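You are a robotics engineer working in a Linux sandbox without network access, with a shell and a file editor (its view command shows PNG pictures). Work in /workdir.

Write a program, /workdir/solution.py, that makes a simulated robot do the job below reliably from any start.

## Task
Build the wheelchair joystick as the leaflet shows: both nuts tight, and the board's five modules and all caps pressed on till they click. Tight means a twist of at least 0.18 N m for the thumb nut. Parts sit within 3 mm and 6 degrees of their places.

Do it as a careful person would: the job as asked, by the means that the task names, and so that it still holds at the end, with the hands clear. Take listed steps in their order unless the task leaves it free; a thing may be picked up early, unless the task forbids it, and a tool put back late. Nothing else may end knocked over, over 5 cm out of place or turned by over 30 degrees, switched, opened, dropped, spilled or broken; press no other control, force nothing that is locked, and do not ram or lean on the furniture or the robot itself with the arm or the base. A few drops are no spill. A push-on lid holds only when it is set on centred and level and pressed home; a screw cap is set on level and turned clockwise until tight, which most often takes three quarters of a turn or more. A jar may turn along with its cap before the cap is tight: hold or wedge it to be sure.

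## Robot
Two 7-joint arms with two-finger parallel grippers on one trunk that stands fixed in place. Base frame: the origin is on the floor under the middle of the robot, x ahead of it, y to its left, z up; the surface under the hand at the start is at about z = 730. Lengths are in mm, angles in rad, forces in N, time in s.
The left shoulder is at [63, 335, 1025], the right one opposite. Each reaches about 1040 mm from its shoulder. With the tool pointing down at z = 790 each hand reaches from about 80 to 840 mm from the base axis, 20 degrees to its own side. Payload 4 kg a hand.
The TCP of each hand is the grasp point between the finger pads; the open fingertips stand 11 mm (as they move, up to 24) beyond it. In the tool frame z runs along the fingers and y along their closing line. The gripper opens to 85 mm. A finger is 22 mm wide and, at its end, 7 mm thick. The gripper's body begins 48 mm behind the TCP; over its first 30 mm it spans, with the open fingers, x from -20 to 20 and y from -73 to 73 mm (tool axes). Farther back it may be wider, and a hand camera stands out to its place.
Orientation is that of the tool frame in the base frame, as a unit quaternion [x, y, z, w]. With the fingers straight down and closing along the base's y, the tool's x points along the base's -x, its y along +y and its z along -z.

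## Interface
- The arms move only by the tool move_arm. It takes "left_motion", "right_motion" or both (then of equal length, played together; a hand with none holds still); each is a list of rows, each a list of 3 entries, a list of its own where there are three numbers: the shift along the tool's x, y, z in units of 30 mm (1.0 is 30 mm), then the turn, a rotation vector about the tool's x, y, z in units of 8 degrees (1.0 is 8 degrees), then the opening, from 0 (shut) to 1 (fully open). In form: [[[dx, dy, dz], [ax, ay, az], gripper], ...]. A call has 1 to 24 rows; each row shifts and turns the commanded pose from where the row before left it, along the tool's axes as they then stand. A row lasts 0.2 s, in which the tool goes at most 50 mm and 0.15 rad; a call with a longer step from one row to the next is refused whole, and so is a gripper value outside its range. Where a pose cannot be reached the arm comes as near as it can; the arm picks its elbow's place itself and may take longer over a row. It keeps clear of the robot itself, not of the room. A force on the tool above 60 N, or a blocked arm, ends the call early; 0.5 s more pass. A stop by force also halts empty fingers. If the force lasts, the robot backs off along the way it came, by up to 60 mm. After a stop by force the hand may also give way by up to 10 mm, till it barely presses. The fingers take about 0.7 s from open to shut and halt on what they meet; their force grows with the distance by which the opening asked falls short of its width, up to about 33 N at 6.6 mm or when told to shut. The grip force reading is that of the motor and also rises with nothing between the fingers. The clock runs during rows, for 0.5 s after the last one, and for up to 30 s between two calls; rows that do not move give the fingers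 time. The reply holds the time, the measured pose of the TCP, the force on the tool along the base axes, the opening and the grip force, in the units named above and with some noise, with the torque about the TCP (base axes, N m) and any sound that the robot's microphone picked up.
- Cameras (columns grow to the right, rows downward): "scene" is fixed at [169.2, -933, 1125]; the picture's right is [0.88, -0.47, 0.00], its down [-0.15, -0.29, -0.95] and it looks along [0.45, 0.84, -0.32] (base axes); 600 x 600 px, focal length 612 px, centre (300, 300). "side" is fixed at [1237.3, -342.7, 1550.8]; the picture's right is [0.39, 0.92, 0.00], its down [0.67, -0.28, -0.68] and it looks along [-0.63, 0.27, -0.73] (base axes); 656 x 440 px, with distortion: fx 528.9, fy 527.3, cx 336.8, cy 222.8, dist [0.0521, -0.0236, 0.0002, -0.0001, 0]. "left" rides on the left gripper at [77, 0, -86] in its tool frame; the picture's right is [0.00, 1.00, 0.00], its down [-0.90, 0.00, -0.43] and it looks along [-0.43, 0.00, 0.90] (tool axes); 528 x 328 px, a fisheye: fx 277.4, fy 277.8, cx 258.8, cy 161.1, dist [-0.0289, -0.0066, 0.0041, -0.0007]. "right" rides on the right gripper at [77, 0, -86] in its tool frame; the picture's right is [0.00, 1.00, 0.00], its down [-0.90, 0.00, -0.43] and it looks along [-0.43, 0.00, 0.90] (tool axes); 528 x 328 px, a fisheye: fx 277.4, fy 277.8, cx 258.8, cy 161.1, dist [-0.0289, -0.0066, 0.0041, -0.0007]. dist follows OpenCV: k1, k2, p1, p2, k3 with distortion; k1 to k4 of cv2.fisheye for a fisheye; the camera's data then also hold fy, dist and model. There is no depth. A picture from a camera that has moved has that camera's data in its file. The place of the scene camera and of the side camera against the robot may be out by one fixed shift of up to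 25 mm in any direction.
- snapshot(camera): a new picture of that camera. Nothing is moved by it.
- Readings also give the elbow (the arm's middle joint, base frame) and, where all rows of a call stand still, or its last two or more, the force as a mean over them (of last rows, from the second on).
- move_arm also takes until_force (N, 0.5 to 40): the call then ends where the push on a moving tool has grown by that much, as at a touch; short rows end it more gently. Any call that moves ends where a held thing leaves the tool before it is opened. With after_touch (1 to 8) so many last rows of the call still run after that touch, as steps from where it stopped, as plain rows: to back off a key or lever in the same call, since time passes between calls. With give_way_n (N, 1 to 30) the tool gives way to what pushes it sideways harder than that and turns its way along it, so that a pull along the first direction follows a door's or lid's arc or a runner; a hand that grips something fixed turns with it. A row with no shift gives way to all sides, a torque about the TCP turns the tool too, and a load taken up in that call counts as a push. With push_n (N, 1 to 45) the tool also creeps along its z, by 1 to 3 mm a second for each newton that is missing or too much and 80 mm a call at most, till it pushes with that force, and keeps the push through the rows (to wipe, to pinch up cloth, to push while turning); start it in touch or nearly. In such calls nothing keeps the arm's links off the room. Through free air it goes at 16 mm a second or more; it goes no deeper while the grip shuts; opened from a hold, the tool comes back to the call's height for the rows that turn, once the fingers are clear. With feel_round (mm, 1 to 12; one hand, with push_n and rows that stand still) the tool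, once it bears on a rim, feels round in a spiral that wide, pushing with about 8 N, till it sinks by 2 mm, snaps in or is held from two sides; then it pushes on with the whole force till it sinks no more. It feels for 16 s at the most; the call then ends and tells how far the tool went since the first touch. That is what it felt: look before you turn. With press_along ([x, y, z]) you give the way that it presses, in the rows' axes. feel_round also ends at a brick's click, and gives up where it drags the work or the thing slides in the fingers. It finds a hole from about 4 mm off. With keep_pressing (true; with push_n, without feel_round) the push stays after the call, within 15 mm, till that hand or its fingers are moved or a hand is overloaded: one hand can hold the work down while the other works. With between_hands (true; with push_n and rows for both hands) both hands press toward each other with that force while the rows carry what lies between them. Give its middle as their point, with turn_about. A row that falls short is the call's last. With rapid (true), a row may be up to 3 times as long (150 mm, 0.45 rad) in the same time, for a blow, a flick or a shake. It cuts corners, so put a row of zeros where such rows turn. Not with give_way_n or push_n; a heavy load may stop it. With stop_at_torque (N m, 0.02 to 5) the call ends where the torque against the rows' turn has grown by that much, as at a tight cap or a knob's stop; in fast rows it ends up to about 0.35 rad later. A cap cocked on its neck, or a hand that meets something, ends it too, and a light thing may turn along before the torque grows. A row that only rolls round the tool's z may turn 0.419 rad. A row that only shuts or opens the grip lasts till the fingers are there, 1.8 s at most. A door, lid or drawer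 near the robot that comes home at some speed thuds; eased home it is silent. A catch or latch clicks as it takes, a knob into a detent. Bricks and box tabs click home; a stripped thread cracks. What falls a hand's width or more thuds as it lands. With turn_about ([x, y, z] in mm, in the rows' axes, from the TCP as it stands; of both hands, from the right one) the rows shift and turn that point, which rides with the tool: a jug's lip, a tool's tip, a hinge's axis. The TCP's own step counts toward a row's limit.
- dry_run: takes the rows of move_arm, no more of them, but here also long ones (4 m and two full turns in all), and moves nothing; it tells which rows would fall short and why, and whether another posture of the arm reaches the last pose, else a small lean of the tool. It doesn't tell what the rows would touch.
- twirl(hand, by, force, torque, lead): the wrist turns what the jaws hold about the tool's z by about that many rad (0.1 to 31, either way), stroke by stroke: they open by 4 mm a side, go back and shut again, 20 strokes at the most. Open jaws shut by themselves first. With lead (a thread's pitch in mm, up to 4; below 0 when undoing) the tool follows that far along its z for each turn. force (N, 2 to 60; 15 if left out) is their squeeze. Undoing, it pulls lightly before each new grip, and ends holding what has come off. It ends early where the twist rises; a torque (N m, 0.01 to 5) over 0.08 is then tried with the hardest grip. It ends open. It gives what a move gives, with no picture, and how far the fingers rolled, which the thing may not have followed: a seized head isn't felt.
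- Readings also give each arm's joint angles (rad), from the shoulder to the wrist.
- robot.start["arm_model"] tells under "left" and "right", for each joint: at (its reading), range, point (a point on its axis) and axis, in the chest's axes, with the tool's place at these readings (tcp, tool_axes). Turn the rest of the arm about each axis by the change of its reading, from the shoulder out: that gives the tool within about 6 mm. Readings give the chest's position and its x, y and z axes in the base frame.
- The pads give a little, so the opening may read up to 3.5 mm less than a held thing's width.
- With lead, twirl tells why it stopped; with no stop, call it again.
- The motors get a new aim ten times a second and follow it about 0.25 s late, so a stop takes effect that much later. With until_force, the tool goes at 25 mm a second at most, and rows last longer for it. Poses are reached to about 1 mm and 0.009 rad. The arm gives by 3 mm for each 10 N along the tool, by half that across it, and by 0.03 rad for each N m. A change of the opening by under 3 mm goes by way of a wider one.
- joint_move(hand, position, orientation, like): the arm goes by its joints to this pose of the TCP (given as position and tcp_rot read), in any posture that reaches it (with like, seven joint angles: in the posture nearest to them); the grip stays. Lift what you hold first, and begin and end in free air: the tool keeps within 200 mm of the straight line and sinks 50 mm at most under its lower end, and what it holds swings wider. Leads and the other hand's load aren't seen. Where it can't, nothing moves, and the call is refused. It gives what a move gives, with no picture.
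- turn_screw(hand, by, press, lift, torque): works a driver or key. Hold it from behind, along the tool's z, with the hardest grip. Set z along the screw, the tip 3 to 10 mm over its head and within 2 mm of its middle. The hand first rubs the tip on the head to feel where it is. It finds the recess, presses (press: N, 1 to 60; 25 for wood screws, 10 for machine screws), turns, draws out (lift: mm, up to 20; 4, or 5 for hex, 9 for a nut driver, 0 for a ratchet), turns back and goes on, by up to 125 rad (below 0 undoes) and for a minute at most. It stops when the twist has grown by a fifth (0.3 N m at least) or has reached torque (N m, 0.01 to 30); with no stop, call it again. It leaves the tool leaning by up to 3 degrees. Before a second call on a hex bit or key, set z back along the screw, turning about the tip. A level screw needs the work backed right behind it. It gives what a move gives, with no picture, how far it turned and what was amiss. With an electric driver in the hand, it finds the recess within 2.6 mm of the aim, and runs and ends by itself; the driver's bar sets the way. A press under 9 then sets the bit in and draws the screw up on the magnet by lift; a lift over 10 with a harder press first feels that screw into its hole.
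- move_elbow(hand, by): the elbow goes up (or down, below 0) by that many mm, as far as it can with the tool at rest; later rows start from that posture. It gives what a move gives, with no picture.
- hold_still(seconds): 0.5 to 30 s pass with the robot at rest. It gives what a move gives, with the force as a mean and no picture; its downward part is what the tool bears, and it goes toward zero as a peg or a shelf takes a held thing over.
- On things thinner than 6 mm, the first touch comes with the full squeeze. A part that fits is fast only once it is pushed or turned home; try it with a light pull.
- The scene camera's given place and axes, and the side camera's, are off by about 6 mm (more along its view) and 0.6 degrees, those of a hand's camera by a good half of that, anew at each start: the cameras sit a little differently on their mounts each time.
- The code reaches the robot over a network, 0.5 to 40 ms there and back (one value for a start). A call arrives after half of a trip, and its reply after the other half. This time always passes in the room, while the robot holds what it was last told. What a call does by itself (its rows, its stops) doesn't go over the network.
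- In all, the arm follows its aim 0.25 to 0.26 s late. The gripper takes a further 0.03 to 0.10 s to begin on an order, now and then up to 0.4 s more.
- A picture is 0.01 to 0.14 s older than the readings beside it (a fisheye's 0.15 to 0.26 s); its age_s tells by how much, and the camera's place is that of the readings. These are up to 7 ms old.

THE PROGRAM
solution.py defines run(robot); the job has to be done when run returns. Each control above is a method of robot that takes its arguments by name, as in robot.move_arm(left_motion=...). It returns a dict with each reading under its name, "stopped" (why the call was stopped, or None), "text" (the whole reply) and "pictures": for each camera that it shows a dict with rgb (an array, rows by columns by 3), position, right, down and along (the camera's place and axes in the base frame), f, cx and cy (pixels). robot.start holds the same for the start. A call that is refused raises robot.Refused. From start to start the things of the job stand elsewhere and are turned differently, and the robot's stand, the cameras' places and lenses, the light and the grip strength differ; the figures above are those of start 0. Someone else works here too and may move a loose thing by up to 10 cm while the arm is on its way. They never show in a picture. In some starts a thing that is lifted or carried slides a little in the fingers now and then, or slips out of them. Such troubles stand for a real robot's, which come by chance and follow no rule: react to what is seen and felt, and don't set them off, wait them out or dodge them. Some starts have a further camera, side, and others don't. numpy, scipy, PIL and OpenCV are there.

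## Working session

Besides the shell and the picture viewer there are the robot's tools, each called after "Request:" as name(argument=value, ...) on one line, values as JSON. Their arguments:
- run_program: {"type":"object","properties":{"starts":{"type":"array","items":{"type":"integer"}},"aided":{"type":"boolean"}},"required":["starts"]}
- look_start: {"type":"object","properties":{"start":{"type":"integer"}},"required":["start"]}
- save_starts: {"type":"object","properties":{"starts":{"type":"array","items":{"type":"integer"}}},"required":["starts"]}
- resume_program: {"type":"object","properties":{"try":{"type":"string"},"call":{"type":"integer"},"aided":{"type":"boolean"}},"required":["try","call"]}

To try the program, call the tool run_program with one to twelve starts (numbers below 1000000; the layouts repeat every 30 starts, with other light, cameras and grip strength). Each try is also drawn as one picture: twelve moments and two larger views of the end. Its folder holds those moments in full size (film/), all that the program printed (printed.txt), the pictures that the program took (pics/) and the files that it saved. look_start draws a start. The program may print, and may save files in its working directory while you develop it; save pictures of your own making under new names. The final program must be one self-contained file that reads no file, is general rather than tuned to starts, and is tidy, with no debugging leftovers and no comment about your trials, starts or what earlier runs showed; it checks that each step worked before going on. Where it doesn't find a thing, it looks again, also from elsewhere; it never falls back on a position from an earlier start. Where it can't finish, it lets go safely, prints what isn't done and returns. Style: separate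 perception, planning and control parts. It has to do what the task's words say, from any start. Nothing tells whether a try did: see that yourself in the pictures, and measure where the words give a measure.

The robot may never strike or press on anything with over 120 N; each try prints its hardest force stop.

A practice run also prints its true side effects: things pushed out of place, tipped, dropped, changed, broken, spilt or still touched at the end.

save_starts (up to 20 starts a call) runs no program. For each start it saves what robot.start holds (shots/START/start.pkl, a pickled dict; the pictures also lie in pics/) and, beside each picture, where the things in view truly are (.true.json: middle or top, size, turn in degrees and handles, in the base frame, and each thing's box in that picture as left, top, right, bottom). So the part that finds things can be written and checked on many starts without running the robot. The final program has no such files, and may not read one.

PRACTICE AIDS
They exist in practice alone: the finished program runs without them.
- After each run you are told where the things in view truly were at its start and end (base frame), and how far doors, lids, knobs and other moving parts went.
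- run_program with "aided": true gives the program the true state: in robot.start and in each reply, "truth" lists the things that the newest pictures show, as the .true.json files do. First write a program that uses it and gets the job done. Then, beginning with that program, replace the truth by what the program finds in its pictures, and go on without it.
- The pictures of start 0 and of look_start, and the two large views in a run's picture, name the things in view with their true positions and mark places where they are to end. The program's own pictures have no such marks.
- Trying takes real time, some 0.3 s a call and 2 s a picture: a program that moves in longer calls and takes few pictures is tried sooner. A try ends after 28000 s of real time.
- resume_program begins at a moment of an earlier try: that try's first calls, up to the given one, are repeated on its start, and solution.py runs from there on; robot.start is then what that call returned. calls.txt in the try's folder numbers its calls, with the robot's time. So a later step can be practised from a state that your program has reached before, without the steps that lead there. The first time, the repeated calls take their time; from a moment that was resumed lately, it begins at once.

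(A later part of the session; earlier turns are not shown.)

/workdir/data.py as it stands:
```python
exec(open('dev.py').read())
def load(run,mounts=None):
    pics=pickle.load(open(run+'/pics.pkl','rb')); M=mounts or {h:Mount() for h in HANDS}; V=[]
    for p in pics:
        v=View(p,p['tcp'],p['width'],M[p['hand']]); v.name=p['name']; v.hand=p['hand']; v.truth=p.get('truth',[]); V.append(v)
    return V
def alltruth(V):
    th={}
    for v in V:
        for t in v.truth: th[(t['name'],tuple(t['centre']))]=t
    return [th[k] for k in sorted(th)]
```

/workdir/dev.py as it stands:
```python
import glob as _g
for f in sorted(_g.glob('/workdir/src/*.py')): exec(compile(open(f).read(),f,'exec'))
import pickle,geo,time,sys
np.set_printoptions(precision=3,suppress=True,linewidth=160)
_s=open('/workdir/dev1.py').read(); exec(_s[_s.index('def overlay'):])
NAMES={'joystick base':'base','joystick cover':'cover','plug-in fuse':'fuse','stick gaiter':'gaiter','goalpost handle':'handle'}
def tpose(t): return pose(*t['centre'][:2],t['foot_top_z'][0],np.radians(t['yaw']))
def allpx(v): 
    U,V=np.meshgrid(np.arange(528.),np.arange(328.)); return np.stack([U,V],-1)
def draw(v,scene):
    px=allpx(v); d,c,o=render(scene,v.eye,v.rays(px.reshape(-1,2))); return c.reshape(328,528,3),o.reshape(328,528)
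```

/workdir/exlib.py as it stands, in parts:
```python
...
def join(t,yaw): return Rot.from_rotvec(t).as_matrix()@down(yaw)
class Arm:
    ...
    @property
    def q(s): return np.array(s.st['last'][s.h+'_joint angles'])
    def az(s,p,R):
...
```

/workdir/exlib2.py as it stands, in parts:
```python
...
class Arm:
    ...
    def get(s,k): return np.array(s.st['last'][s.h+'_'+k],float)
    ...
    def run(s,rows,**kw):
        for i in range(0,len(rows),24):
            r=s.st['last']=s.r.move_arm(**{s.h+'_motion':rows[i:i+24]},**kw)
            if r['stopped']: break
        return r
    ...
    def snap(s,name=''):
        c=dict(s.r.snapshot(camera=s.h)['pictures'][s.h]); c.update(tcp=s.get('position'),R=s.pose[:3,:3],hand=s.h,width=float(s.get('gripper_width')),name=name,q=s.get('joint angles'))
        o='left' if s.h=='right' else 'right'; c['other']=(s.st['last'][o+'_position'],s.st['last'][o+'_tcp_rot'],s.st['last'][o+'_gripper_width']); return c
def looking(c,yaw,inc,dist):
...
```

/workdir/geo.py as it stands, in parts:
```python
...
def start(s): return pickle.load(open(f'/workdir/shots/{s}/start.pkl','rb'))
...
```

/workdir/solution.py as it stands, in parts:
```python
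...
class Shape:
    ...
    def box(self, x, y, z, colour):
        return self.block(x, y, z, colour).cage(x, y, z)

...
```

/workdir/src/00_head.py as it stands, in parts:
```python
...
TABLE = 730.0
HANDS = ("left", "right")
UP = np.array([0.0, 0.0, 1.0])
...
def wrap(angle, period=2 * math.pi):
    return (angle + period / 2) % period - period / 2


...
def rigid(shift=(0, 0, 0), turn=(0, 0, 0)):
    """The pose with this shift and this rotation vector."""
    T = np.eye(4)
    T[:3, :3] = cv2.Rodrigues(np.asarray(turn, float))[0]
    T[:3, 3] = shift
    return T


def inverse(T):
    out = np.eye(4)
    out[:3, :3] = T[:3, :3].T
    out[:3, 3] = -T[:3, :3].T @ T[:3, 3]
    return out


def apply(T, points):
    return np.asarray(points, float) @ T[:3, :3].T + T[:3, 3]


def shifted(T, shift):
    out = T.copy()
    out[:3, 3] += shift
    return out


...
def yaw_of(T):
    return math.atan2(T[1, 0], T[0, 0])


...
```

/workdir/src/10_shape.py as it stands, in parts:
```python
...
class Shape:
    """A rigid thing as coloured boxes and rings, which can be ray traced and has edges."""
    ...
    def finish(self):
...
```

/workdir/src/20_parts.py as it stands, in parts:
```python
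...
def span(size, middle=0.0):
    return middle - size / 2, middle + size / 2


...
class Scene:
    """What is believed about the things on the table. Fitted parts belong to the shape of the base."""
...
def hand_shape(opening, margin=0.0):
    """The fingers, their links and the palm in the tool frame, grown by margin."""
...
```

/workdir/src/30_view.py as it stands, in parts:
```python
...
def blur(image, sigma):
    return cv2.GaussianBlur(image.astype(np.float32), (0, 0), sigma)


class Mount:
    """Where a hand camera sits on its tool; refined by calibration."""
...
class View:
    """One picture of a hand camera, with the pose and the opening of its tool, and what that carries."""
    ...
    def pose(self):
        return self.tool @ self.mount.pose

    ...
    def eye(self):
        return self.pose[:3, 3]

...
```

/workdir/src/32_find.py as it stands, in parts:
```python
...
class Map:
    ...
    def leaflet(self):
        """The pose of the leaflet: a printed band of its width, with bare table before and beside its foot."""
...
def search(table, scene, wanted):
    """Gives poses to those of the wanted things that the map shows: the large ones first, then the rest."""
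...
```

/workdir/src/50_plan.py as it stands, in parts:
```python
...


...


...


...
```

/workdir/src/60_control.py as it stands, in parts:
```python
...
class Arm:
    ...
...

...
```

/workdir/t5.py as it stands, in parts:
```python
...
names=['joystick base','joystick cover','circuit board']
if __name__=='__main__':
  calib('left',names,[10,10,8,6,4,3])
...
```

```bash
    repeat = thing.repeat(thing.pose)
    angles = np.arange(-repeat / 2, repeat / 2, step / 2) if shape.radius < 25 else np.array([-step, 0, step])
    score, T = match(view, shape, turned_about_middle(shape, thing.pose, angles if repeat else [0]), 14, others)
    if score < SEEN - 0.1:
        return None
    return fit(view, shape, T, others + view.carried, ON_TABLE if repeat else (5, 5, 0, 0, 0, 0))[0]


def review(view, scene):
    """Checks the things that view should show well, and looks in it for those that are gone."""
    gone = []
    for thing in (*scene.loose(), scene.rest):
        if thing.pose is None or np.linalg.norm(thing.pose[:3, 3] - view.eye) > 340:
            continue
        points, others = apply(thing.pose, thing.shape.points[::7]), scene.shapes(thing)
        hidden = render(others + view.carried, view.eye, unit(points - view.eye))[2] >= 0
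        if np.mean(view.shows(view.project(points)) & ~hidden) > 0.75:
            if match(view, thing.shape, [thing.pose], 8, others)[0] < 0.55:
                gone.append(thing)
    for thing in gone:
        thing.lose()
    for thing in gone:
        search(Map([view], thing.last_place, (130 + thing.shape.radius,) * 2), scene, [thing])
    return gone


def measure_hold(view, part, hold):
    """The pose of a held part in the tool frame; it may have slid or turned between the pads."""
    pads = view.tool @ pose(z=finger_tip(view.opening) - 8)
    T, share = fit(view, part.shape, view.tool @ hold, (), (2, 0.1, 2, 0.002, 0.06, 0.003), pads, (6, 4, 2, 1.5))
    return inverse(view.tool) @ T, share


def measure_seat(view, scene, part):
    """The pose of the seat of a part, and the direction in which it goes off that seat."""
    base = scene.base.pose
    if part.carrier is None:
        return base @ part.seat, UP
    carrier = scene.part(part.carrier)
    loose = carrier.name == "stick unit"
    T, _ = fit(view, carrier.shape, base @ carrier.seat, scene.assembly(carrier) + view.carried,
               (0.4, 0.4, 0, 0.03, 0.03, 0) if loose else (0.7, 0.7, 0, 0, 0, 0.01), reaches=(4, 2, 1.5))
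    return T @ inverse(carrier.seat) @ part.seat, T[:3, 2]
'''
open('src/34_measure.py','w').write(s)
E
cat > src/50_plan.py <<'E'
# ======================================================================================
# Planning: reach, clearance, grasps, free places and routes
# ======================================================================================

SIDES = {"left": 1, "right": -1}
DOWNWARD = np.diag([-1.0, 1.0, -1.0, 1.0])
LOOK_BACK = 60.0                    # how far behind a grasp the hand stands to look at the part
WORK_PLACE = np.array([480.0, 0.0])  # where both arms reach well
NO_WAY = math.inf


def tool_pose(position, yaw, tilt=(0, 0, 0)):
    """The tool pointing down, at yaw 0 with its camera towards the robot, then tilted."""
    return rigid(position, tilt) @ pose(yaw=yaw) @ DOWNWARD


def tool_angles(T):
    axis = np.array([T[1, 2], -T[0, 2], 0.0])
    tilt = unit(axis) * math.atan2(np.linalg.norm(axis), -T[2, 2])
    return yaw_of(rigid(turn=-tilt) @ T @ DOWNWARD), tilt


def backed(T, distance):
    return T @ pose(z=-distance)


def wrist_of(hand, T):
    """Where the wrist is, seen from the shoulder."""
    return T[:3, 3] - 310 * T[:3, 2] - (63, 335 * SIDES[hand], 1025)


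def bearing_of(hand, T):
    return math.atan2(*wrist_of(hand, T)[1::-1])


def roll_of(hand, T):
    """The turn of the tool against the arm, which must stay between 0 and a full turn."""
    return (tool_angles(T)[0] - bearing_of(hand, T)) % (2 * math.pi)


def strain(hand, T):
    """How awkward a pose of the tool is for an arm: 0 at ease, NO_WAY out of reach."""
    reach, across = np.linalg.norm(wrist_of(hand, T)), -SIDES[hand] * T[1, 3]
    if not 265 < reach < 712 or across > 300:
        return NO_WAY
    roll = abs(wrap(roll_of(hand, T)))
    if roll < 0.25:
        return NO_WAY
    return max(0, reach - 650) / 60 + max(0, 330 - reach) / 40 + max(0, across - 100) / 100 + 4 * max(0, 0.7 - roll)


def hand_bodies(opening, load=()):
    """The shapes that move with the tool, with their poses in its frame."""
    return [(hand_shape(round(opening)), np.eye(4)), (wrist_shape(), np.eye(4)), *load]


def clearance(bodies, T, obstacles, most):
    """How near the bodies come to the obstacles with the tool at T, up to most."""
    for (body, local), (shape, at) in itertools.product(bodies, obstacles):
        most = gap(shape, at, body, T @ local, most)
        if most <= 0:
            break
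    return most


def cleared(bodies, T, obstacles, margin, direction=UP):
    """T, moved along direction till the bodies are clear of the obstacles by margin."""
    while (room := clearance(bodies, T, obstacles, margin)) < margin:
        T = shifted(T, direction * max(3, margin - room))
    return T


def working_cost(hand, T, width, obstacles, back):
    """The cost of working at T and as far as back behind it, and an opening that has room there."""
    cost = max(strain(hand, T), strain(hand, backed(T, back)))
    if cost == NO_WAY:
        return NO_WAY, width
    options = []
    for spare, narrowness in ((14, 0), (9, 0.7), (5, 1.5)):
        room = clearance(hand_bodies(width + spare), T, obstacles, 8)
        options.append((narrowness + 8 / room - 1 if room > 1 else NO_WAY, width + spare))
        if room > 5:
            break
    crowding, opening = min(options)
    return cost + crowding, opening


@dataclass
class Stop:
    """A pose of the tool at which a part is gripped or let go, with the opening of the fingers there."""
    cost: float
    tool: np.ndarray
    opening: float


@dataclass
class Transfer:
    """A way to move a part: to its seat if there is no spot, else to that spot on the table."""
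    hand: str
    pick: Stop
    hold: np.ndarray                # the part in the tool frame
    width: float
    spot: Stop = None


def holds_of(part, T, pitch=0.0):
    """Poses of a part, standing as at T, in the frame of a tool that grips it with that pitch."""
    x, z = part.grip
    z = max(z, TABLE + 0.7 - T[2, 3])
    sine, tip = math.sin(pitch), finger_tip(part.width)
    for flip in (0, math.pi) if part.period else (0,):
        fingertips = pose(x, 0, z + 11 * abs(sine), part.across + flip) @ pose(-11 * sine * math.cos(pitch))
        yield inverse(backed(fingertips @ rigid(turn=(0, pitch, 0)) @ DOWNWARD, tip))


def stops_at(hand, poses, hold, width, obstacles, back):
    """The usable stops for a part at any of the poses, the cheapest first."""
    stops = []
    for T in poses:
        cost, opening = working_cost(hand, T @ inverse(hold), width, obstacles, back)
        stops += [Stop(cost, T @ inverse(hold), opening)] * (cost < NO_WAY)
    return sorted(stops, key=lambda stop: stop.cost)


def seat_stops(scene, hand, part, hold, width):
    """The stops at the seat of a part, from which it can also be lifted clear of the assembly."""
    seat = scene.base.pose @ part.seat
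    over_stick = abs(part.seat[0, 3] - STICK_X) < part.shape.high[0]
    back = max(LOOK_BACK, over_stick * (scene.base.shape.high[2] + 16 - part.seat[2, 3]))
    return stops_at(hand, part.equivalents(seat), hold, width, scene.shapes(part), back)


def cheapest_pair(hand, picks, places):
    """The cost of the best pick and place, counting the turn of the wrist between them, and the pick."""
    rolls = [[roll_of(hand, stop.tool) for stop in stops] for stops in (picks, places)]
    return min(((pick.cost + place.cost + 0.15 * abs(a - b), pick) for pick, a in zip(picks, rolls[0])
                for place, b in zip(places, rolls[1])), key=lambda pair: pair[0], default=(NO_WAY, None))


def plan_transfer(scene, part, active):
    """How to take a part to its seat, or to a spot from where that can be done; None if there is no way."""
    obstacles = scene.shapes(part)
    seats = [(hand, hold, seat_stops(scene, hand, part, hold, part.width))
             for hand in HANDS for hold in holds_of(part, part.pose)]
    seats = [seat for seat in seats if seat[2]]

    def direct(T):
        options = []
        for hand, hold, places in seats:
            picks = stops_at(hand, part.equivalents(T), hold, part.width, obstacles, LOOK_BACK)
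            cost, pick = cheapest_pair(hand, picks, places)
            options.append((cost + 0.5 * (hand != active), Transfer(hand, pick, hold, part.width)))
        return min(options, key=lambda option: option[0], default=(NO_WAY, None))

    cost, transfer = direct(part.pose)
    if cost < NO_WAY or not seats:
        return transfer
    return plan_ferry(scene, part, (scene.base.pose @ part.seat)[:2, 3], lambda T: direct(T)[0] < cost_floor(seats) + 2)


def cost_floor(seats):
    return min(places[0].cost for _, _, places in seats)


def seats_in_reach(T, limit):
    """Whether, with the base at T, each of its ends is within the reach of an arm."""
    return all(any(290 < np.linalg.norm(wrist_of(hand, tool_pose(apply(T, (x, 0, z)), 0))) < limit for hand in HANDS)
               for x, z in ((STUD_X, 140), (-STUD_X, 140), (STICK_X, 170), (0, 160)))


def plan_base_move(scene):
    return plan_ferry(scene, scene.base, WORK_PLACE, lambda T: seats_in_reach(T, 685))


def plan_ferry(scene, part, goal, suits):
    """How to take a part to a free spot near goal that suits; the tool is pitched or rolled if need be."""
    obstacles, transfers = scene.shapes(part), []
    for pitch, roll in itertools.product((0, 0.27, -0.27, 0.52, 0.79), (0, 0.13, -0.13)):
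        if transfers and transfers[0].pick.cost < 2 * abs(pitch) + 20 * abs(roll):
            continue
        for hand, hold in itertools.product(HANDS, holds_of(part, part.pose, pitch)):
            tips = pose(z=finger_tip(part.width))
            rolled = pose(z=abs(roll) * part.width / 2) @ tips @ rigid(turn=(roll, 0, 0)) @ inverse(tips) @ hold
            for pick in stops_at(hand, part.equivalents(part.pose), rolled, part.width, obstacles, LOOK_BACK)[:1]:
                pick.cost += 2 * abs(pitch) + 20 * abs(roll)
                transfers.append(Transfer(hand, pick, hold, part.width))
        transfers.sort(key=lambda transfer: transfer.pick.cost)
    for transfer in transfers[:4]:
        transfer.spot = plan_spot(scene, part, transfer.hand, transfer.hold, transfer.width,
                                  transfer.pick.tool @ transfer.hold, goal, suits)
        if transfer.spot:
            return transfer
    return None


def plan_spot(scene, part, hand, hold, width, start, goal, suits=lambda T: True):
    """A stop at which the hand can set a part down on free table, on its way from start to goal."""
    obstacles, (x, y) = scene.shapes(part), np.mgrid[250:900:20, -600:600:20].reshape(2, -1)
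    order = np.argsort(np.hypot(x - start[0, 3], y - start[1, 3]) + 1.3 * np.hypot(x - goal[0], y - goal[1]))
    yaws = yaw_of(start) + math.pi / 6 * np.array([0, 1, -1, 2, -2, 3, -3, 4, -4, 5, -5, 6])
    for margin, dearest in ((30, 1.5), (14, 5)):
        for i, yaw in itertools.product(order, yaws):
            T = pose(x[i], y[i], TABLE, yaw)
            tool = T @ inverse(hold)
            if any(cv2.pointPolygonTest(scene.area, corner[:2], False) < 0 for corner in apply(T, part.shape.corners[::2])):
                continue
            if strain(hand, tool) < dearest and clearance([(part.shape, hold)], tool, obstacles, margin) >= margin:
                cost, opening = working_cost(hand, tool, width, obstacles, LOOK_BACK)
                if cost < dearest and suits(T):
                    return Stop(cost, tool, opening)
    return None


def plan_vantages(scene, hand, point, distance, bodies):
    """Poses from which the camera of a hand sees the point from about that far, the easiest first."""
    obstacles, options = scene.shapes(), []
    for pitch, yaw in itertools.product((0, 0.35, 0.7), np.arange(0, 6.28, math.pi / 6)):
        T = backed(pose(*point[:2], TABLE, yaw) @ rigid(turn=(0, pitch, 0)) @ DOWNWARD, distance)
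        if strain(hand, T) < NO_WAY and clearance(bodies, T, obstacles, 20) >= 20:
            options.append((strain(hand, T) + 2 * pitch, T))
    return sorted(options, key=lambda option: option[0])


def plan_seat_view(scene, hand, part, tool, bodies):
    """A pose near the seat from which the camera sees it past the held part."""
    half_x, half_y = np.abs(apply(bodies[-1][1], part.shape.corners)).max(0)[:2]
    shifts = [(0, side * (half_y + 50)) for side in (1, -1)]
    options = []
    for penalty, (dx, dy) in zip((1, 1, 0, 2), shifts + [(-half_x - 18, 0), (0, 0)] * int(half_x < 40)):
        T = cleared(bodies, backed(tool, 25) @ pose(dx, dy), scene.shapes(), 16)
        T[2, 3] = max(T[2, 3], TABLE + 3 * half_x ** 0.8)
        options.append((penalty + min(strain(hand, T), 10), T))
    return min(options, key=lambda option: option[0])[1]


def plan_stroke(scene, hand, tool, opening):
    """The longest turn of the tool about the upright through its TCP that has room: its first pose and its size."""
    step, bodies, obstacles = 0.1, hand_bodies(opening), scene.shapes()
    bearing = bearing_of(hand, tool)
    poses = [tool_pose(tool[:3, 3], bearing + roll) for roll in np.arange(5.4, 0.85, -step)]
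    runs, count = ndimage.label([clearance(bodies, T, obstacles, 4) >= 4 for T in poses])
    longest = max((np.flatnonzero(runs == run + 1) for run in range(count)), key=len, default=[0])[:34]
    return poses[longest[0]], step * (len(longest) - 1)


def sweep(hand, start, roll, goal, step):
    """Poses one row apart on the straight way to goal; the tool turns the way that its wrist allows."""
    (yaw0, tilt0), (yaw1, tilt1) = tool_angles(start), tool_angles(goal)
    about = roll_of(hand, goal) - roll + bearing_of(hand, goal) - bearing_of(hand, start)
    turn = about + wrap(yaw1 - yaw0 - about)
    shift = goal[:3, 3] - start[:3, 3]
    count = math.ceil(max(1, np.linalg.norm(shift) / step, (abs(turn) + np.linalg.norm(tilt1 - tilt0)) / 0.14))
    return [tool_pose(start[:3, 3] + share * shift, yaw0 + share * turn, tilt0 + share * (tilt1 - tilt0))
            for share in np.linspace(0, 1, count + 1)]


def plan_route(scene, hand, start, roll, goal, bodies, margin=16):
    """Poses that lead to goal clear of everything; a load is carried as low as that allows."""
    loaded, obstacles, routes = len(bodies) > 2, scene.shapes(), []
    line = sweep(hand, start, roll, goal, 30 if loaded else 42)
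    far = math.dist(start[:2, 3], goal[:2, 3]) > 60
    for bow in (0, 90, 180, -70, 270):
        path, needed = [], []
        for share, T in zip(np.linspace(0, 1, len(line)), line):
            T = shifted(T, (-bow * math.sin(math.pi * share), 0, 0))
            lowest = min(apply(T @ local, body.corners)[:, 2].min() for body, local in bodies)
            lift = TABLE + (25 if loaded else 100 * far) - lowest
            T = cleared(bodies, shifted(T, UP * (lift if loaded and far else max(lift, 0))), obstacles, margin)
            path.append(T)
            needed.append(T[2, 3])
        needed = ndimage.maximum_filter1d(needed, 3)
        heights = np.minimum(np.maximum.accumulate(needed), np.maximum.accumulate(needed[::-1])[::-1])
        path = [shifted(T, UP * (z - T[2, 3])) for T, z in zip(path, heights)]
        reaches = np.array([np.linalg.norm(wrist_of(hand, T)) for T in path])
        excess = max(0, heights.max() - max(start[2, 3], goal[2, 3], TABLE + 170))
        cost = abs(bow) + 3 * excess + 40 * (max(0, reaches.max() - 720) + max(0, 255 - reaches.min()))
        routes.append((cost, path + [goal]))
        if cost < abs(bow) + 60 or not far:
            break
    return min(routes, key=lambda route: route[0])[1]
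E
cat > src/60_control.py <<'E'
# ======================================================================================
# Control: the arms
# ======================================================================================

class Setback(Exception):
    """A step did not work out; it can be tried again."""


@dataclass
class Load:
    part: Part
    hold: np.ndarray                # the part in the tool frame
    width: float


class Arm:
    """One arm with its gripper and camera. Moves start from the measured pose, so errors do not add up."""

    def __init__(self, robot, hand, readings):
        self.robot, self.hand, self.readings = robot, hand, readings
        self.mount, self.opening, self.load, self.sounds = Mount(), 85.0, None, []

    def reading(self, name):
        return np.array(self.readings[f"{self.hand}_{name}"], float)

    @property
    def pose(self):
        return rigid(self.reading("position"), Rotation.from_quat(self.reading("tcp_rot")).as_rotvec())

    @property
    def width(self):
        return float(self.reading("gripper_width"))

    @property
    def roll(self):
        return math.pi - SIDES[self.hand] * self.reading("joint angles")[6]

    @property
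    def carried(self):
        return [(self.load.part.shape, self.load.hold)] if self.load else []

    @property
    def bodies(self):
        return hand_bodies(min(85, max(self.width, self.opening)), self.carried)

    def row(self, shift=(0, 0, 0), turn=(0, 0, 0)):
        return [[float(v) / 30 for v in shift], [math.degrees(v) / 8 for v in turn], min(1.0, self.opening / 85)]

    def rows(self, poses, step):
        rows, here = [], self.pose
        for T in poses:
            start, way = here, inverse(here) @ T
            count = math.ceil(max(1, np.linalg.norm(way[:3, 3]) / step, np.linalg.norm(turn_of(way)) / 0.145))
            for share in np.arange(1, count + 1) / count:
                there = start @ rigid(way[:3, 3] * share, turn_of(way) * share)
                way_on, here = inverse(here) @ there, there
                rows.append(self.row(way_on[:3, 3], turn_of(way_on)))
        return rows

    def play(self, rows, **options):
        """Plays rows and tells why they were stopped, if they were."""
        for first in range(0, len(rows), 24):
            reply = self.robot.move_arm(**{f"{self.hand}_motion": rows[first:first + 24]}, **options)
            self.readings.update(reply)
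            self.sounds += [sound for line in reply["text"].splitlines() if line.startswith("heard:")
                            for sound in ("snap", "pop", "crack") if sound in line]
            if self.load and (self.width < self.load.width - 5 or "left the tool" in (reply["stopped"] or "")):
                part, self.load = self.load.part, None
                part.last_place = self.pose[:3, 3]
                raise Setback(f"the {part.name} slipped out of the fingers")
            if reply["stopped"]:
                return reply["stopped"]
        return None

    def move(self, poses, step=48, rest=0):
        """Goes through the poses in free air and rests for so many rows."""
        if self.play(self.rows(poses, step) + [self.row()] * rest):
            raise Setback(f"the {self.hand} arm was stopped on its way")

    def settle(self, T, within=0.45):
        """Comes to rest at T as exactly as the arm allows."""
        for _ in range(4):
            error = inverse(T) @ self.pose
            if np.linalg.norm(error[:2, 3]) < within and abs(error[2, 3]) < 2 and np.linalg.norm(turn_of(error)) < 0.005:
                return
            self.move([T], 20, rest=2)
        if np.linalg.norm(self.pose[:3, 3] - T[:3, 3]) > 3:
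            raise Setback(f"the {self.hand} arm fell short")

    def advance(self, T, step, force):
        """Goes towards T till the push on the tool has grown by force; tells whether it did."""
        return bool(self.play(self.rows([T], step), until_force=force))

    def feel_in(self):
        """Lets a held part that bears on a rim find its way in."""
        self.play([self.row()] * 2, push_n=8, feel_round=5)

    def set_opening(self, opening, rest=1):
        self.opening = opening
        self.play([self.row()] * rest)

    def let_go(self, opening):
        self.load = None
        self.set_opening(opening, 2)

    def turn(self, angle, opening, rest=0, **options):
        """Sets the opening, then rolls about the tool's axis; tells whether that was stopped."""
        wait, self.opening = opening != self.opening, opening
        count = math.ceil(abs(angle) / 0.41)
        rows = [self.row()] * wait + [self.row(turn=(0, 0, angle / count))] * count + [self.row()] * rest
        return bool(self.play(rows, **options))

    def twist(self):
        """The torque against a clockwise turn, as the mean of some readings."""
        torques = []
        for _ in range(3):
            torques.append(self.reading("wrist_torque")[2])
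            self.play([self.row()])
        return np.mean(torques + [self.reading("wrist_torque")[2]])

    def look(self):
        picture = self.robot.snapshot(camera=self.hand)["pictures"][self.hand]
        return View(picture, self.reading("position"), min(85.0, self.width), self.mount, self.carried)
E
cat > src/70_job.py <<'E'
# ======================================================================================
# The job
# ======================================================================================

OVERVIEWS = ((520, -40), (580, 190), (540, 420))    # x, and y towards the hand's own side
OVERVIEW_HEIGHT = 1060.0
ATTEMPTS = 9
TIGHT = 0.18


class Failure(Exception):
    """The job cannot be finished."""


class Job:
    def __init__(self, robot):
        readings = dict(robot.start)
        self.arms = {hand: Arm(robot, hand, readings) for hand in HANDS}
        self.arm, self.scene = self.arms["right"], Scene()

    # ---- getting about

    def travel(self, goal, opening=None, rest=0, margin=16):
        arm = self.arm
        bodies = hand_bodies(max(arm.width, opening)) if opening else arm.bodies
        route = plan_route(self.scene, arm.hand, arm.pose, arm.roll, goal, bodies, margin)
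        if opening and opening != arm.opening:
            arm.move(route[:1], 25)
            arm.opening, route = opening, route[1:]
        arm.move(route, 30 if arm.load else 48, rest)

    def park(self):
        side = SIDES[self.arm.hand]
        self.travel(tool_pose((400, 520 * side, 980), 2.2 * side))

    def use(self, hand):
        if hand != self.arm.hand:
            self.park()
            self.arm = self.arms[hand]

    def withdraw(self, distance=LOOK_BACK):
        """Draws the hand straight back till it is clear of everything, and comes to rest."""
        arm = self.arm
        T = arm.pose
        arm.move([cleared(arm.bodies, backed(T, distance), self.scene.shapes(), 8, -T[:3, 2])], 20, rest=3)

    # ---- finding things

    def overview(self):
        """Pictures of the whole table: each hand takes those of its own side, then makes room."""
        views = {}
        other = next(hand for hand in HANDS if hand != self.arm.hand)
        for hand, places in ((self.arm.hand, OVERVIEWS[2:]), (other, OVERVIEWS), (self.arm.hand, OVERVIEWS[1::-1])):
            self.arm = self.arms[hand]
            for x, y in places:
                self.travel(tool_pose((x, y * SIDES[hand], OVERVIEW_HEIGHT), math.pi / 2 * SIDES[hand]), 85, rest=3)
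                views.setdefault(hand, []).append(self.arm.look())
        return views

    def search_table(self, views):
        scene, table = self.scene, Map(sum(views.values(), []), (620, -30), (400, 700))
        if scene.leaflet.pose is None:
            scene.leaflet.pose = table.leaflet()
        search(table, scene, [part for part in scene.loose() if part.pose is None and not self.holds(part)])

    def holds(self, part):
        return bool(self.arm.load) and self.arm.load.part is part

    def survey(self):
        """Finds everything, and calibrates each camera on a group of parts that it sees from three sides."""
        scene, views = self.scene, self.overview()
        self.search_table(views)
        for hand in sorted(HANDS, key=lambda hand: hand != self.arm.hand):
            self.use(hand)
            things = [part for part in scene.parts if part.pose is not None]
            for T in plan_calibration(scene, hand, things, self.arm.bodies):
                self.travel(T, rest=3)
                views[hand].append(self.arm.look())
            if calibrate(views[hand], things) > 0.6:
                raise Failure(f"the {hand} camera could not be calibrated")
        if any(part.pose is None for part in scene.parts):
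            self.search_table(views)
        places = [part.pose[:2, 3] for part in scene.parts if part.pose is not None]
        scene.area = cv2.convexHull(np.float32(places))
        board = scene.part("circuit board").pose
        if board is not None and board[2, 3] > TABLE + 7:
            scene.rest.pose = shifted(board, UP * (TABLE - board[2, 3]))

    def seek(self, part):
        """Looks for a part round its last place, from two sides, and then all over the table."""
        scene, views = self.scene, []
        if part.last_place is not None:
            hands = [self.arm.hand] if self.arm.load else HANDS
            options = {hand: plan_vantages(scene, hand, part.last_place, 200, self.arm.bodies) for hand in hands}
            hand = min(hands, key=lambda h: options[h][0][0] + (h != self.arm.hand) if options[h] else NO_WAY)
            self.use(hand)
            for T in spread_out(hand, options[hand], 2, self.arm.roll):
                self.travel(T, None if self.arm.load else 85, rest=3)
                views.append(self.arm.look())
                search(Map(views, part.last_place, (150 + part.shape.radius,) * 2), scene, [part])
                if part.pose is not None:
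                    return
        if self.arm.load:
            raise Setback(f"the {part.name} is not where it was")
        self.park()
        self.search_table(self.overview())
        if part.pose is None:
            raise Setback(f"the {part.name} was not found")

    def measure(self, view, part):
        """Measures a part in a view; tells whether it was there."""
        T = locate(view, self.scene, part)
        if T is None:
            part.lose()
        else:
            part.pose = T
        return T is not None

    # ---- handling parts

    def plan(self, part):
        transfer = plan_base_move(self.scene) if part is self.scene.base else plan_transfer(
            self.scene, part, self.arm.hand)
        if transfer is None:
            raise Setback(f"no way was found to move the {part.name}")
        return transfer

    def pick(self, part):
        """Looks at a part from close by, grips it and lifts it; returns the transfer that it is for."""
        scene, transfer = self.scene, self.plan(part)
        self.use(transfer.hand)
        arm, tool, opening = self.arm, transfer.pick.tool, transfer.pick.opening
        self.travel(cleared(hand_bodies(opening), backed(tool, LOOK_BACK), scene.shapes(), 16, -tool[:3, 2]), opening, 3)
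        view = arm.look()
        there = self.measure(view, part)
        review(view, scene)
        if not there or scene.base.pose is None:
            raise Setback(f"the {'base' if there else part.name} has been moved")
        transfer = self.plan(part)
        if transfer.hand != arm.hand:
            raise Setback(f"the {part.name} is better taken with the other hand")
        tool, opening = transfer.pick.tool, transfer.pick.opening
        above = cleared(hand_bodies(opening), backed(tool, 12), scene.shapes(), 8, -tool[:3, 2])
        self.travel(above, opening, 2, margin=7)
        arm.settle(above, 0.8)
        planned = inverse(tool) @ part.pose
        if arm.advance(tool, 5, 4) and np.linalg.norm(arm.pose[:3, 3] - tool[:3, 3]) > 1.5:
            raise Setback(f"the fingers met something beside the {part.name}")
        arm.move([tool], 5, rest=3)
        view = arm.look()
        if not self.measure(view, part):
            raise Setback(f"the {part.name} has been moved")
        error = (inverse(arm.pose) @ part.pose)[:3, 3] - planned[:3, 3]
        if np.linalg.norm(error) > 2.5:
            raise Setback(f"the {part.name} is not in the middle of the fingers")
        arm.set_opening(0, 2)
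        if abs(arm.width - transfer.width) > 1.3:
            self.tell_apart(view, part)
            raise Setback(f"the fingers did not shut on the {part.name}")
        arm.load, part.pose = Load(part, shifted(transfer.hold, error * (1, 0, 1)), arm.width), None
        arm.move([shifted(arm.pose, 22 * UP)], 11)
        return transfer

    def tell_apart(self, view, part):
        """Swaps a part for one that looks like it and has the width that the fingers have found."""
        for other in self.scene.loose():
            if other is not part and not other.period and abs(other.width - self.arm.width) < 0.8:
                if match(view, other.shape, [part.pose], 3)[0] > 0.85:
                    part.pose, other.pose = other.pose, part.pose
                    return

    def set_down(self, spot):
        """Sets the held part down on the table at that stop."""
        arm, scene, part = self.arm, self.scene, self.arm.load.part
        above = cleared(arm.bodies, shifted(spot.tool, 12 * UP), scene.shapes(), 8)
        self.travel(above, rest=2)
        arm.settle(above, 1.5)
        if not arm.advance(shifted(spot.tool, -8 * UP), 2.5, 3):
            raise Setback(f"the {part.name} met no table")
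        T = arm.pose @ arm.load.hold
        if T[2, 3] > TABLE + 8:
            raise Setback(f"something lies under the {part.name}")
        arm.let_go(spot.opening)
        part.pose = pose(*T[:2, 3], TABLE, yaw_of(T))
        self.withdraw()

    def aim(self, part):
        """Measures the held part and its seat; returns the stop there and the way off the seat."""
        arm, scene, load = self.arm, self.scene, self.arm.load
        for _ in range(3):
            if scene.base.pose is None:
                self.seek(scene.base)
            stops = seat_stops(scene, arm.hand, part, load.hold, load.width)
            if not stops:
                raise Setback(f"the seat of the {part.name} cannot be reached")
            stop = min(stops, key=lambda stop: stop.cost + 0.15 * abs(roll_of(arm.hand, stop.tool) - arm.roll))
            in_base = inverse(scene.base.pose @ part.seat) @ stop.tool @ load.hold
            self.travel(plan_seat_view(scene, arm.hand, part, stop.tool, arm.bodies), rest=3)
            view = arm.look()
            if self.measure(view, scene.base):
                hold, share = measure_hold(view, part, load.hold)
                seat, way_off = measure_seat(view, scene, part)
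                stop.tool = pose(*seat[:3, 3], yaw_of(seat)) @ in_base @ inverse(load.hold)
                return replace(stop, tool=shifted(stop.tool, UP * part.thread)), way_off
        raise Setback("the base is not where it was")

    def seat(self, part):
        """Lowers the held part onto its seat; returns the stop there."""
        arm = self.arm
        for _ in range(3):
            stop, way_off = self.aim(part)
            above = cleared(arm.bodies, shifted(stop.tool, 8 * way_off), self.scene.shapes(), 7, way_off)
            self.travel(above, rest=2, margin=6)
            arm.settle(above)
            arm.sounds.clear()
            touched = (arm.advance(shifted(stop.tool, 4 * way_off), 2.5, 2.5)
                       or arm.advance(shifted(stop.tool, -4 * UP), 1.2, 2))
            if touched and arm.pose[2, 3] > stop.tool[2, 3] + 2.2:
                arm.feel_in()
            if touched and arm.pose[2, 3] < stop.tool[2, 3] + 2.2 and (not part.clicks or self.press()):
                return stop
            if self.clicked():
                return stop
            self.withdraw(10)
        raise Setback(f"the {part.name} did not go onto its seat")

    def clicked(self):
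        return self.arm.sounds[-1:] == ["snap"]

    def press(self):
        """Presses the held part on, harder and harder, till it clicks."""
        for force in (11, 16, 22):
            if not self.clicked():
                self.arm.advance(shifted(self.arm.pose, -UP * (3 + force / 3)), 0.8, force)
        return self.clicked()

    def screw_down(self, part, tool):
        """Turns a nut that stands on its thread down, stroke by stroke, till it is tight."""
        arm, wide, gentle = self.arm, part.width + 8, part.width - 2.5
        arm.let_go(wide)
        tool = shifted(tool, -UP * (part.thread - 2))
        first, stroke = plan_stroke(self.scene, arm.hand, tool, wide)
        if stroke < 0.6:
            raise Failure(f"there is no room to turn the {part.name}")
        turned = 0.0
        while turned < 60:
            arm.turn(roll_of(arm.hand, arm.pose) - roll_of(arm.hand, first) or 0.01, wide)
            if not turned:
                arm.move([first], 5, rest=2)
                arm.settle(first, 0.7)
            stopped = arm.turn(stroke, gentle, stop_at_torque=0.1)
            turned += max(0.3, roll_of(arm.hand, first) - roll_of(arm.hand, arm.pose))
            if stopped and self.tighten(first, stroke, wide):
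                arm.set_opening(wide, 2)
                return
        raise Failure(f"the {part.name} did not get tight")

    def tighten(self, first, stroke, wide):
        """Turns a nut on with the hardest grip; tells whether it took well over the twist that is asked."""
        arm, best = self.arm, 0.0
        arm.turn(roll_of(arm.hand, arm.pose) - roll_of(arm.hand, first) or 0.01, wide)
        arm.move([first], 5, rest=2)
        for step in range(int(min(stroke, 1.2) / 0.06)):
            arm.turn(0.06, 0, rest=2)
            if arm.reading("wrist_torque")[2] > TIGHT + 0.03:
                best = max(best, arm.twist())
            if best > TIGHT + 0.08:
                break
        return best > TIGHT + 0.03

    def fit(self, part):
        stop = self.seat(part)
        if part.thread:
            self.screw_down(part, stop.tool)
        else:
            self.arm.let_go(stop.opening)
        self.scene.attach(part)
        self.withdraw()
        self.arm.look()

    def recover(self):
        """Draws back after a setback and sets down what the hand still holds."""
        arm = self.arm
        if arm.load:
            self.withdraw(15)
            part, hold, width = arm.load.part, arm.load.hold, arm.load.width
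            spot = plan_spot(self.scene, part, arm.hand, hold, width, arm.pose @ hold, arm.pose[:2, 3])
            if spot is None:
                raise Failure(f"there is no room to set the {part.name} down")
            self.set_down(spot)
        else:
            arm.set_opening(max(arm.opening, arm.width + 8))
            self.withdraw(30)

    def install(self, part):
        """Brings a part to its seat, by way of a spot on the table if need be, and tries again after setbacks."""
        scene, troubled = self.scene, False
        for _ in range(ATTEMPTS):
            try:
                if troubled:
                    self.recover()
                troubled = False
                for needed in (scene.base, part):
                    if needed.pose is None:
                        self.seek(needed)
                transfer = self.pick(part if seats_in_reach(scene.base.pose, 705) else scene.base)
                if transfer.spot is None:
                    return self.fit(part)
                self.set_down(transfer.spot)
            except Setback as setback:
                print(f"Setback: {setback}.")
                troubled = True
        raise Failure(f"the {part.name} could not be fitted")

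    def build(self):
        self.survey()
        for part in self.scene.parts[1:]:
            self.install(part)
            print(f"Fitted the {part.name}.")
        self.park()


def run(robot):
    job = Job(robot)
    try:
        job.build()
    except (Failure, Setback, robot.Refused) as failure:
        print(f"Stopped: {failure}.")
E
cat >> src/50_plan.py <<'E'


def spread_out(hand, vantages, count, roll):
    """So many easy vantages whose rolls lie well apart, in the order that suits a wrist at roll."""
    chosen = []
    for _ in range(min(count, len(vantages))):
        def merit(vantage):
            apart = min((abs(wrap(roll_of(hand, vantage[1]) - roll_of(hand, T))) for T in chosen), default=0)
            return 2 * min(apart, 5 / count) - vantage[0] - 0.1 * abs(roll_of(hand, vantage[1]) - roll)
        chosen.append(max(vantages, key=merit)[1])
    return sorted(chosen, key=lambda T: abs(roll_of(hand, T) - roll))


def plan_calibration(scene, hand, things, bodies):
    """Three vantages round the place, within easy reach, that has the most to show."""
    def interest(point):
        near = sum(math.sqrt(thing.shape.radius) * math.exp(-(math.dist(thing.pose[:2, 3], point) / 110) ** 2)
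                   for thing in things)
        return near / (1 + 3 * strain(hand, tool_pose((*point, TABLE + 150), math.pi)))
    point = max(itertools.product(range(380, 640, 30), range(-450, 451, 30)), key=interest)
    return spread_out(hand, plan_vantages(scene, hand, point, 150, bodies), 3, math.pi - SIDES[hand] * 1.5)
E
```

```text
(no output)
```

```bash
cd /workdir && cat > fake.py <<'E'
"""Kinematic stand-in for the robot (development only)."""
exec(open('data.py').read())
CAM=geo.start(0)['pictures']['left']
class Refused(Exception): pass
class Fake:
    Refused=Refused
    def __init__(s,layout,poses,seed=0,events=None):
        s.rng=np.random.default_rng(seed); st=geo.start(layout); s.t=0; s.snaps=0; s.events=events or {}
        s.T={h:rigid(st[h+'_position'],Rotation.from_quat(st[h+'_tcp_rot']).as_rotvec()) for h in HANDS}
        s.roll={h:math.pi-SIDES[h]*st[h+'_joint angles'][6] for h in HANDS}
        s.roll={h:s.roll[h]+wrap(roll_of(h,s.T[h])-s.roll[h]) for h in HANDS}
        s.w={h:85. for h in HANDS}; s.held={h:None for h in HANDS}; s.torque=0
        s.sc=Scene(); s.all=s.sc.parts+[s.sc.rest,s.sc.leaflet]
        for p in s.all: p.pose=poses[p.name].copy(); p.on=False; p.angle=0; p.snapped=False
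        s.M={h:Mount() for h in HANDS}
        for h in HANDS: s.M[h].pose=s.M[h].pose@rigid(s.rng.normal(0,[1.5,1.5,3]),s.rng.normal(0,0.004,3))
        s.start=s.reply(); s.hits={}; s.carried=0; s.lifts=0
    def reply(s,stopped=None,heard=()):
        r={'stopped':stopped,'text':'\n'.join('heard: '+x for x in heard),'t':s.t,'pictures':{}}
        for h in HANDS:
            r.update({h+'_position':s.T[h][:3,3].round(1).tolist(),h+'_tcp_rot':Rotation.from_matrix(s.T[h][:3,:3]).as_quat().round(3).tolist(),h+'_gripper_width':s.w[h],
                h+'_joint angles':[0]*6+[SIDES[h]*(math.pi-s.roll[h])],h+'_wrist_torque':[0,0,s.torque],h+'_wrist_force':[0,0,0]})
        return r
    def seat_of(s,p):
        for q in s.sc.parts[1:]:
            if q is p or (q.thread and p.thread):
                S=s.sc.base.pose@q.seat
                if math.dist(S[:2,3],p.pose[:2,3])<3: return S
    def support(s,p):
        S=s.seat_of(p)
        if S is not None: return S[2,3]+p.thread*(1-min(1,p.angle/38.7))
        if p.name=='circuit board' and math.dist(p.pose[:2,3],s.sc.rest.pose[:2,3])<10: return TABLE+14
        return TABLE
    def put(s,p,T):
        if p is s.sc.base:
            for q in s.sc.parts:
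                if q.on: q.pose=T@inverse(p.pose)@q.pose
        p.pose=T
    def move_arm(s,left_motion=None,right_motion=None,until_force=None,stop_at_torque=None,**kw):
        h='left' if left_motion else 'right'; rows=left_motion or right_motion; assert 1<=len(rows)<=24; heard=[]; s.t+=0.5
        for d,a,g in rows:
            d=np.array(d)*30; a=np.radians(np.array(a)*8); assert 0<=g<=1 and np.linalg.norm(d)<=50 and np.linalg.norm(a)<=(0.419 if not a[:2].any() and not d.any() else 0.15),(d,a)
            s.t+=max(0.2,np.linalg.norm(d)/25 if until_force else 0); T0=s.T[h]; T=T0@rigid(d,a)
            if s.held[h] and g*85>s.w[h]+1:
                p=s.held[h][0]; s.held[h]=None; s.torque=0; z=s.support(p)
                if p.pose[2,3]-z>2: print('   FAKE dropped',p.name,p.pose[2,3]-z)
                s.put(p,pose(*p.pose[:2,3],z,yaw_of(p.pose))); p.on=s.seat_of(p) is not None
            if not s.held[h]:
                s.w[h]=g*85
                for p in s.sc.parts:
                    H=inverse(T0)@p.pose; c=apply(H,[p.grip[0],0,p.grip[1]])
                    if g*85<p.width and abs(c[0])<14 and abs(c[1])<8 and 5<c[2]<42 and (not p.on or p.thread):
                        H[1,3]=0; s.held[h]=(p,H); s.w[h]=p.width; p.on=False; s.lifts+=1; s.carried=0; break
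            w=np.linalg.norm(wrist_of(h,T))
            if w>725 or w<250: s.hits['reach %s'%h]=round(w)
            s.roll[h]+=wrap(roll_of(h,T)-s.roll[h])
            if not -0.1<s.roll[h]<6.38: s.hits['roll %s'%h]=round(s.roll[h],2)
            s.T[h]=T; bodies=hand_bodies(s.w[h]); p=None
            if s.held[h]:
                p,H=s.held[h]; s.put(p,T@H); s.carried+=np.linalg.norm(d)
                ev=s.events.get(s.lifts)
                if ev and s.carried>ev[1]:
                    del s.events[s.lifts]
                    if ev[0]=='slip':
                        s.held[h]=None; s.w[h]=0; s.put(p,pose(*p.pose[:2,3],TABLE,yaw_of(p.pose))@(ev[2] if len(ev)>2 else np.eye(4))); print('   FAKE slip',p.name); return s.reply('the held thing left the tool')
                    if ev[0]=='slide': s.held[h]=(p,ev[2]@H); print('   FAKE slide',p.name)
                    if ev[0]=='base': s.put(s.sc.base,s.sc.base.pose@ev[2]); print('   FAKE base moved')
                if p.thread and s.seat_of(p) is not None and not d.any():
                    p.angle+=a[2]; s.held[h]=(p,inverse(T)@shifted(p.pose,UP*(s.support(p)-p.pose[2,3]))); s.torque=0.3*(p.angle>38.7)
                    if s.torque and stop_at_torque: return s.reply('torque')
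                under=s.support(p)-min(p.pose[2,3],p.pose[2,3] if p.pose[2,2]>0.95 else apply(p.pose,p.shape.points)[:,2].min())
                if under>0 and d.any() and T[2,3]<T0[2,3]:
                    s.T[h]=shifted(T,UP*under); s.put(p,s.T[h]@H)
                    if not until_force: s.hits['ram '+p.name]=under
                    elif until_force>10 and p.clicks: heard=['snap']; p.snapped=True
                    if until_force: return s.reply('force',heard)
                if s.seat_of(p) is None and p.pose[2,3]>s.support(p)+3: bodies=bodies+[(p.shape,H)]
            for q in s.all:
                if q is not p and not(p is s.sc.base and q.on) and not (q.thread and q.on and s.w[h]<26) and clearance(bodies,s.T[h],[(q.shape,q.pose)],0.3)<0.3: s.hits['hit %s %s'%(q.name,p.name if p else '')]=round(s.t)
            o='left' if h=='right' else 'right'
            if np.linalg.norm((s.T[h]-s.T[o])[:2,3])<170: s.hits['arms']=round(s.t)
        return s.reply(None,heard)
    def snapshot(s,camera):
        h=camera; s.snaps+=1; C=s.T[h]@Mount().pose
        pic=dict(CAM,right=C[:3,0],down=C[:3,1],along=C[:3,2],position=C[:3,3]); v=View(pic,s.T[h][:3,3],s.w[h],s.M[h])
        sc=[(hand_shape(round(s.w[h])),s.T[h])]+[(p.shape,p.pose) for p in s.all if p is not s.sc.leaflet]+[(SHEET,s.sc.leaflet.pose)]
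        im=blur(draw(v,sc)[0],0.8)*1.02+s.rng.normal(0,2,(328,528,3)); pic['rgb']=np.clip(im,0,255).astype(np.uint8)
        return {'pictures':{h:pic}}
SHEET=Shape().box((0,3),span(420),(0,297),(150,150,160)).finish()
def layout_poses(n):
    return pickle.load(open('tmp/layouts.pkl','rb'))[n]
def report(f):
    bad=[]
    for p in f.sc.parts[1:]:
        S=f.seat_of(p)
        if S is None or abs(p.pose[2,3]-S[2,3])>1 or (p.clicks and not p.snapped) or (p.period and abs(wrap(yaw_of(p.pose)-yaw_of(S),p.period))>0.05): bad.append(p.name)
    return 't %.0f snaps %d lifts %d bad %s hits %s'%(f.t,f.snaps,f.lifts,bad,f.hits)
if __name__=='__main__':
    for n in map(int,sys.argv[1:]):
        t=time.time(); f=Fake(n,layout_poses(n),n); run(f); print('LAYOUT',n,'cpu %.0f'%(time.time()-t),report(f),flush=True)
E
cat > t10.py <<'E'
exec(open('data.py').read())
out={}
for s in (30,31,32,34):
    V=load('runs/010_start%d'%s); sc=Scene(); t=time.time(); m=Map(V,(620,-30),(400,700)); sc.leaflet.pose=m.leaflet(); search(m,sc,sc.parts); print(s,time.time()-t,[p.name for p in sc.parts if p.pose is None])
    d={p.name:p.pose for p in sc.parts+[sc.leaflet]}; d['board rest']=shifted(d['circuit board'],[0,0,-14]); out[s-30]=d
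pickle.dump(out,open('tmp/layouts.pkl','wb'))
E
export OMP_NUM_THREADS=1 OPENBLAS_NUM_THREADS=1; python3 t10.py && timeout 500 python3 fake.py 2
```

```text
30 44.83307600021362 ['radio module']
31 44.492536544799805 []
32 43.82108449935913 []
34 42.639853954315186 []Traceback (most recent call last):
  File "/workdir/fake.py", line 100, in <module>
    t=time.time(); f=Fake(n,layout_poses(n),n); run(f); print('LAYOUT',n,'cpu %.0f'%(time.time()-t),report(f),flush=True)
                                                ~~~^^^
  File "/workdir/src/70_job.py", line 326, in run
    job.build()
    ~~~~~~~~~^^
  File "/workdir/src/70_job.py", line 316, in build
    self.survey()
    ~~~~~~~~~~~^^
  File "/workdir/src/70_job.py", line 71, in survey
    scene, views = self.scene, self.overview()
                               ~~~~~~~~~~~~~^^
  File "/workdir/src/70_job.py", line 56, in overview
    self.travel(tool_pose((x, y * SIDES[hand], OVERVIEW_HEIGHT), math.pi / 2 * SIDES[hand]), 85, rest=3)
    ~~~~~~~~~~~^^^^^^^^^^^^^^^^^^^^^^^^^^^^^^^^^^^^^^^^^^^^^^^^^^^^^^^^^^^^^^^^^^^^^^^^^^^^^^^^^^^^^^^^^
  File "/workdir/src/70_job.py", line 30, in travel
    arm.move(route, 30 if arm.load else 48, rest)
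    ~~~~~~~~^^^^^^^^^^^^^^^^^^^^^^^^^^^^^^^^^^^^^
  File "/workdir/src/60_control.py", line 77, in move
    if self.play(self.rows(poses, step) + [self.row()] * rest):
       ~~~~~~~~~^^^^^^^^^^^^^^^^^^^^^^^^^^^^^^^^^^^^^^^^^^^^^^
  File "/workdir/src/60_control.py", line 63, in play
    reply = self.robot.move_arm(**{f"{self.hand}_motion": rows[first:first + 24]}, **options)
  File "/workdir/fake.py", line 79, in move_arm
    if q is not p and not(p is s.sc.base and q.on) and not (q.thread and q.on and s.w[h]<26) and clearance(bodies,s.T[h],[(q.shape,q.pose)],0.3)<0.3: s.hits['hit %s %s'%(q.name,p.name if p else '')]=round(s.t)
                                                            ^^^^^^^^
AttributeError: 'Thing' object has no attribute 'thread'
```

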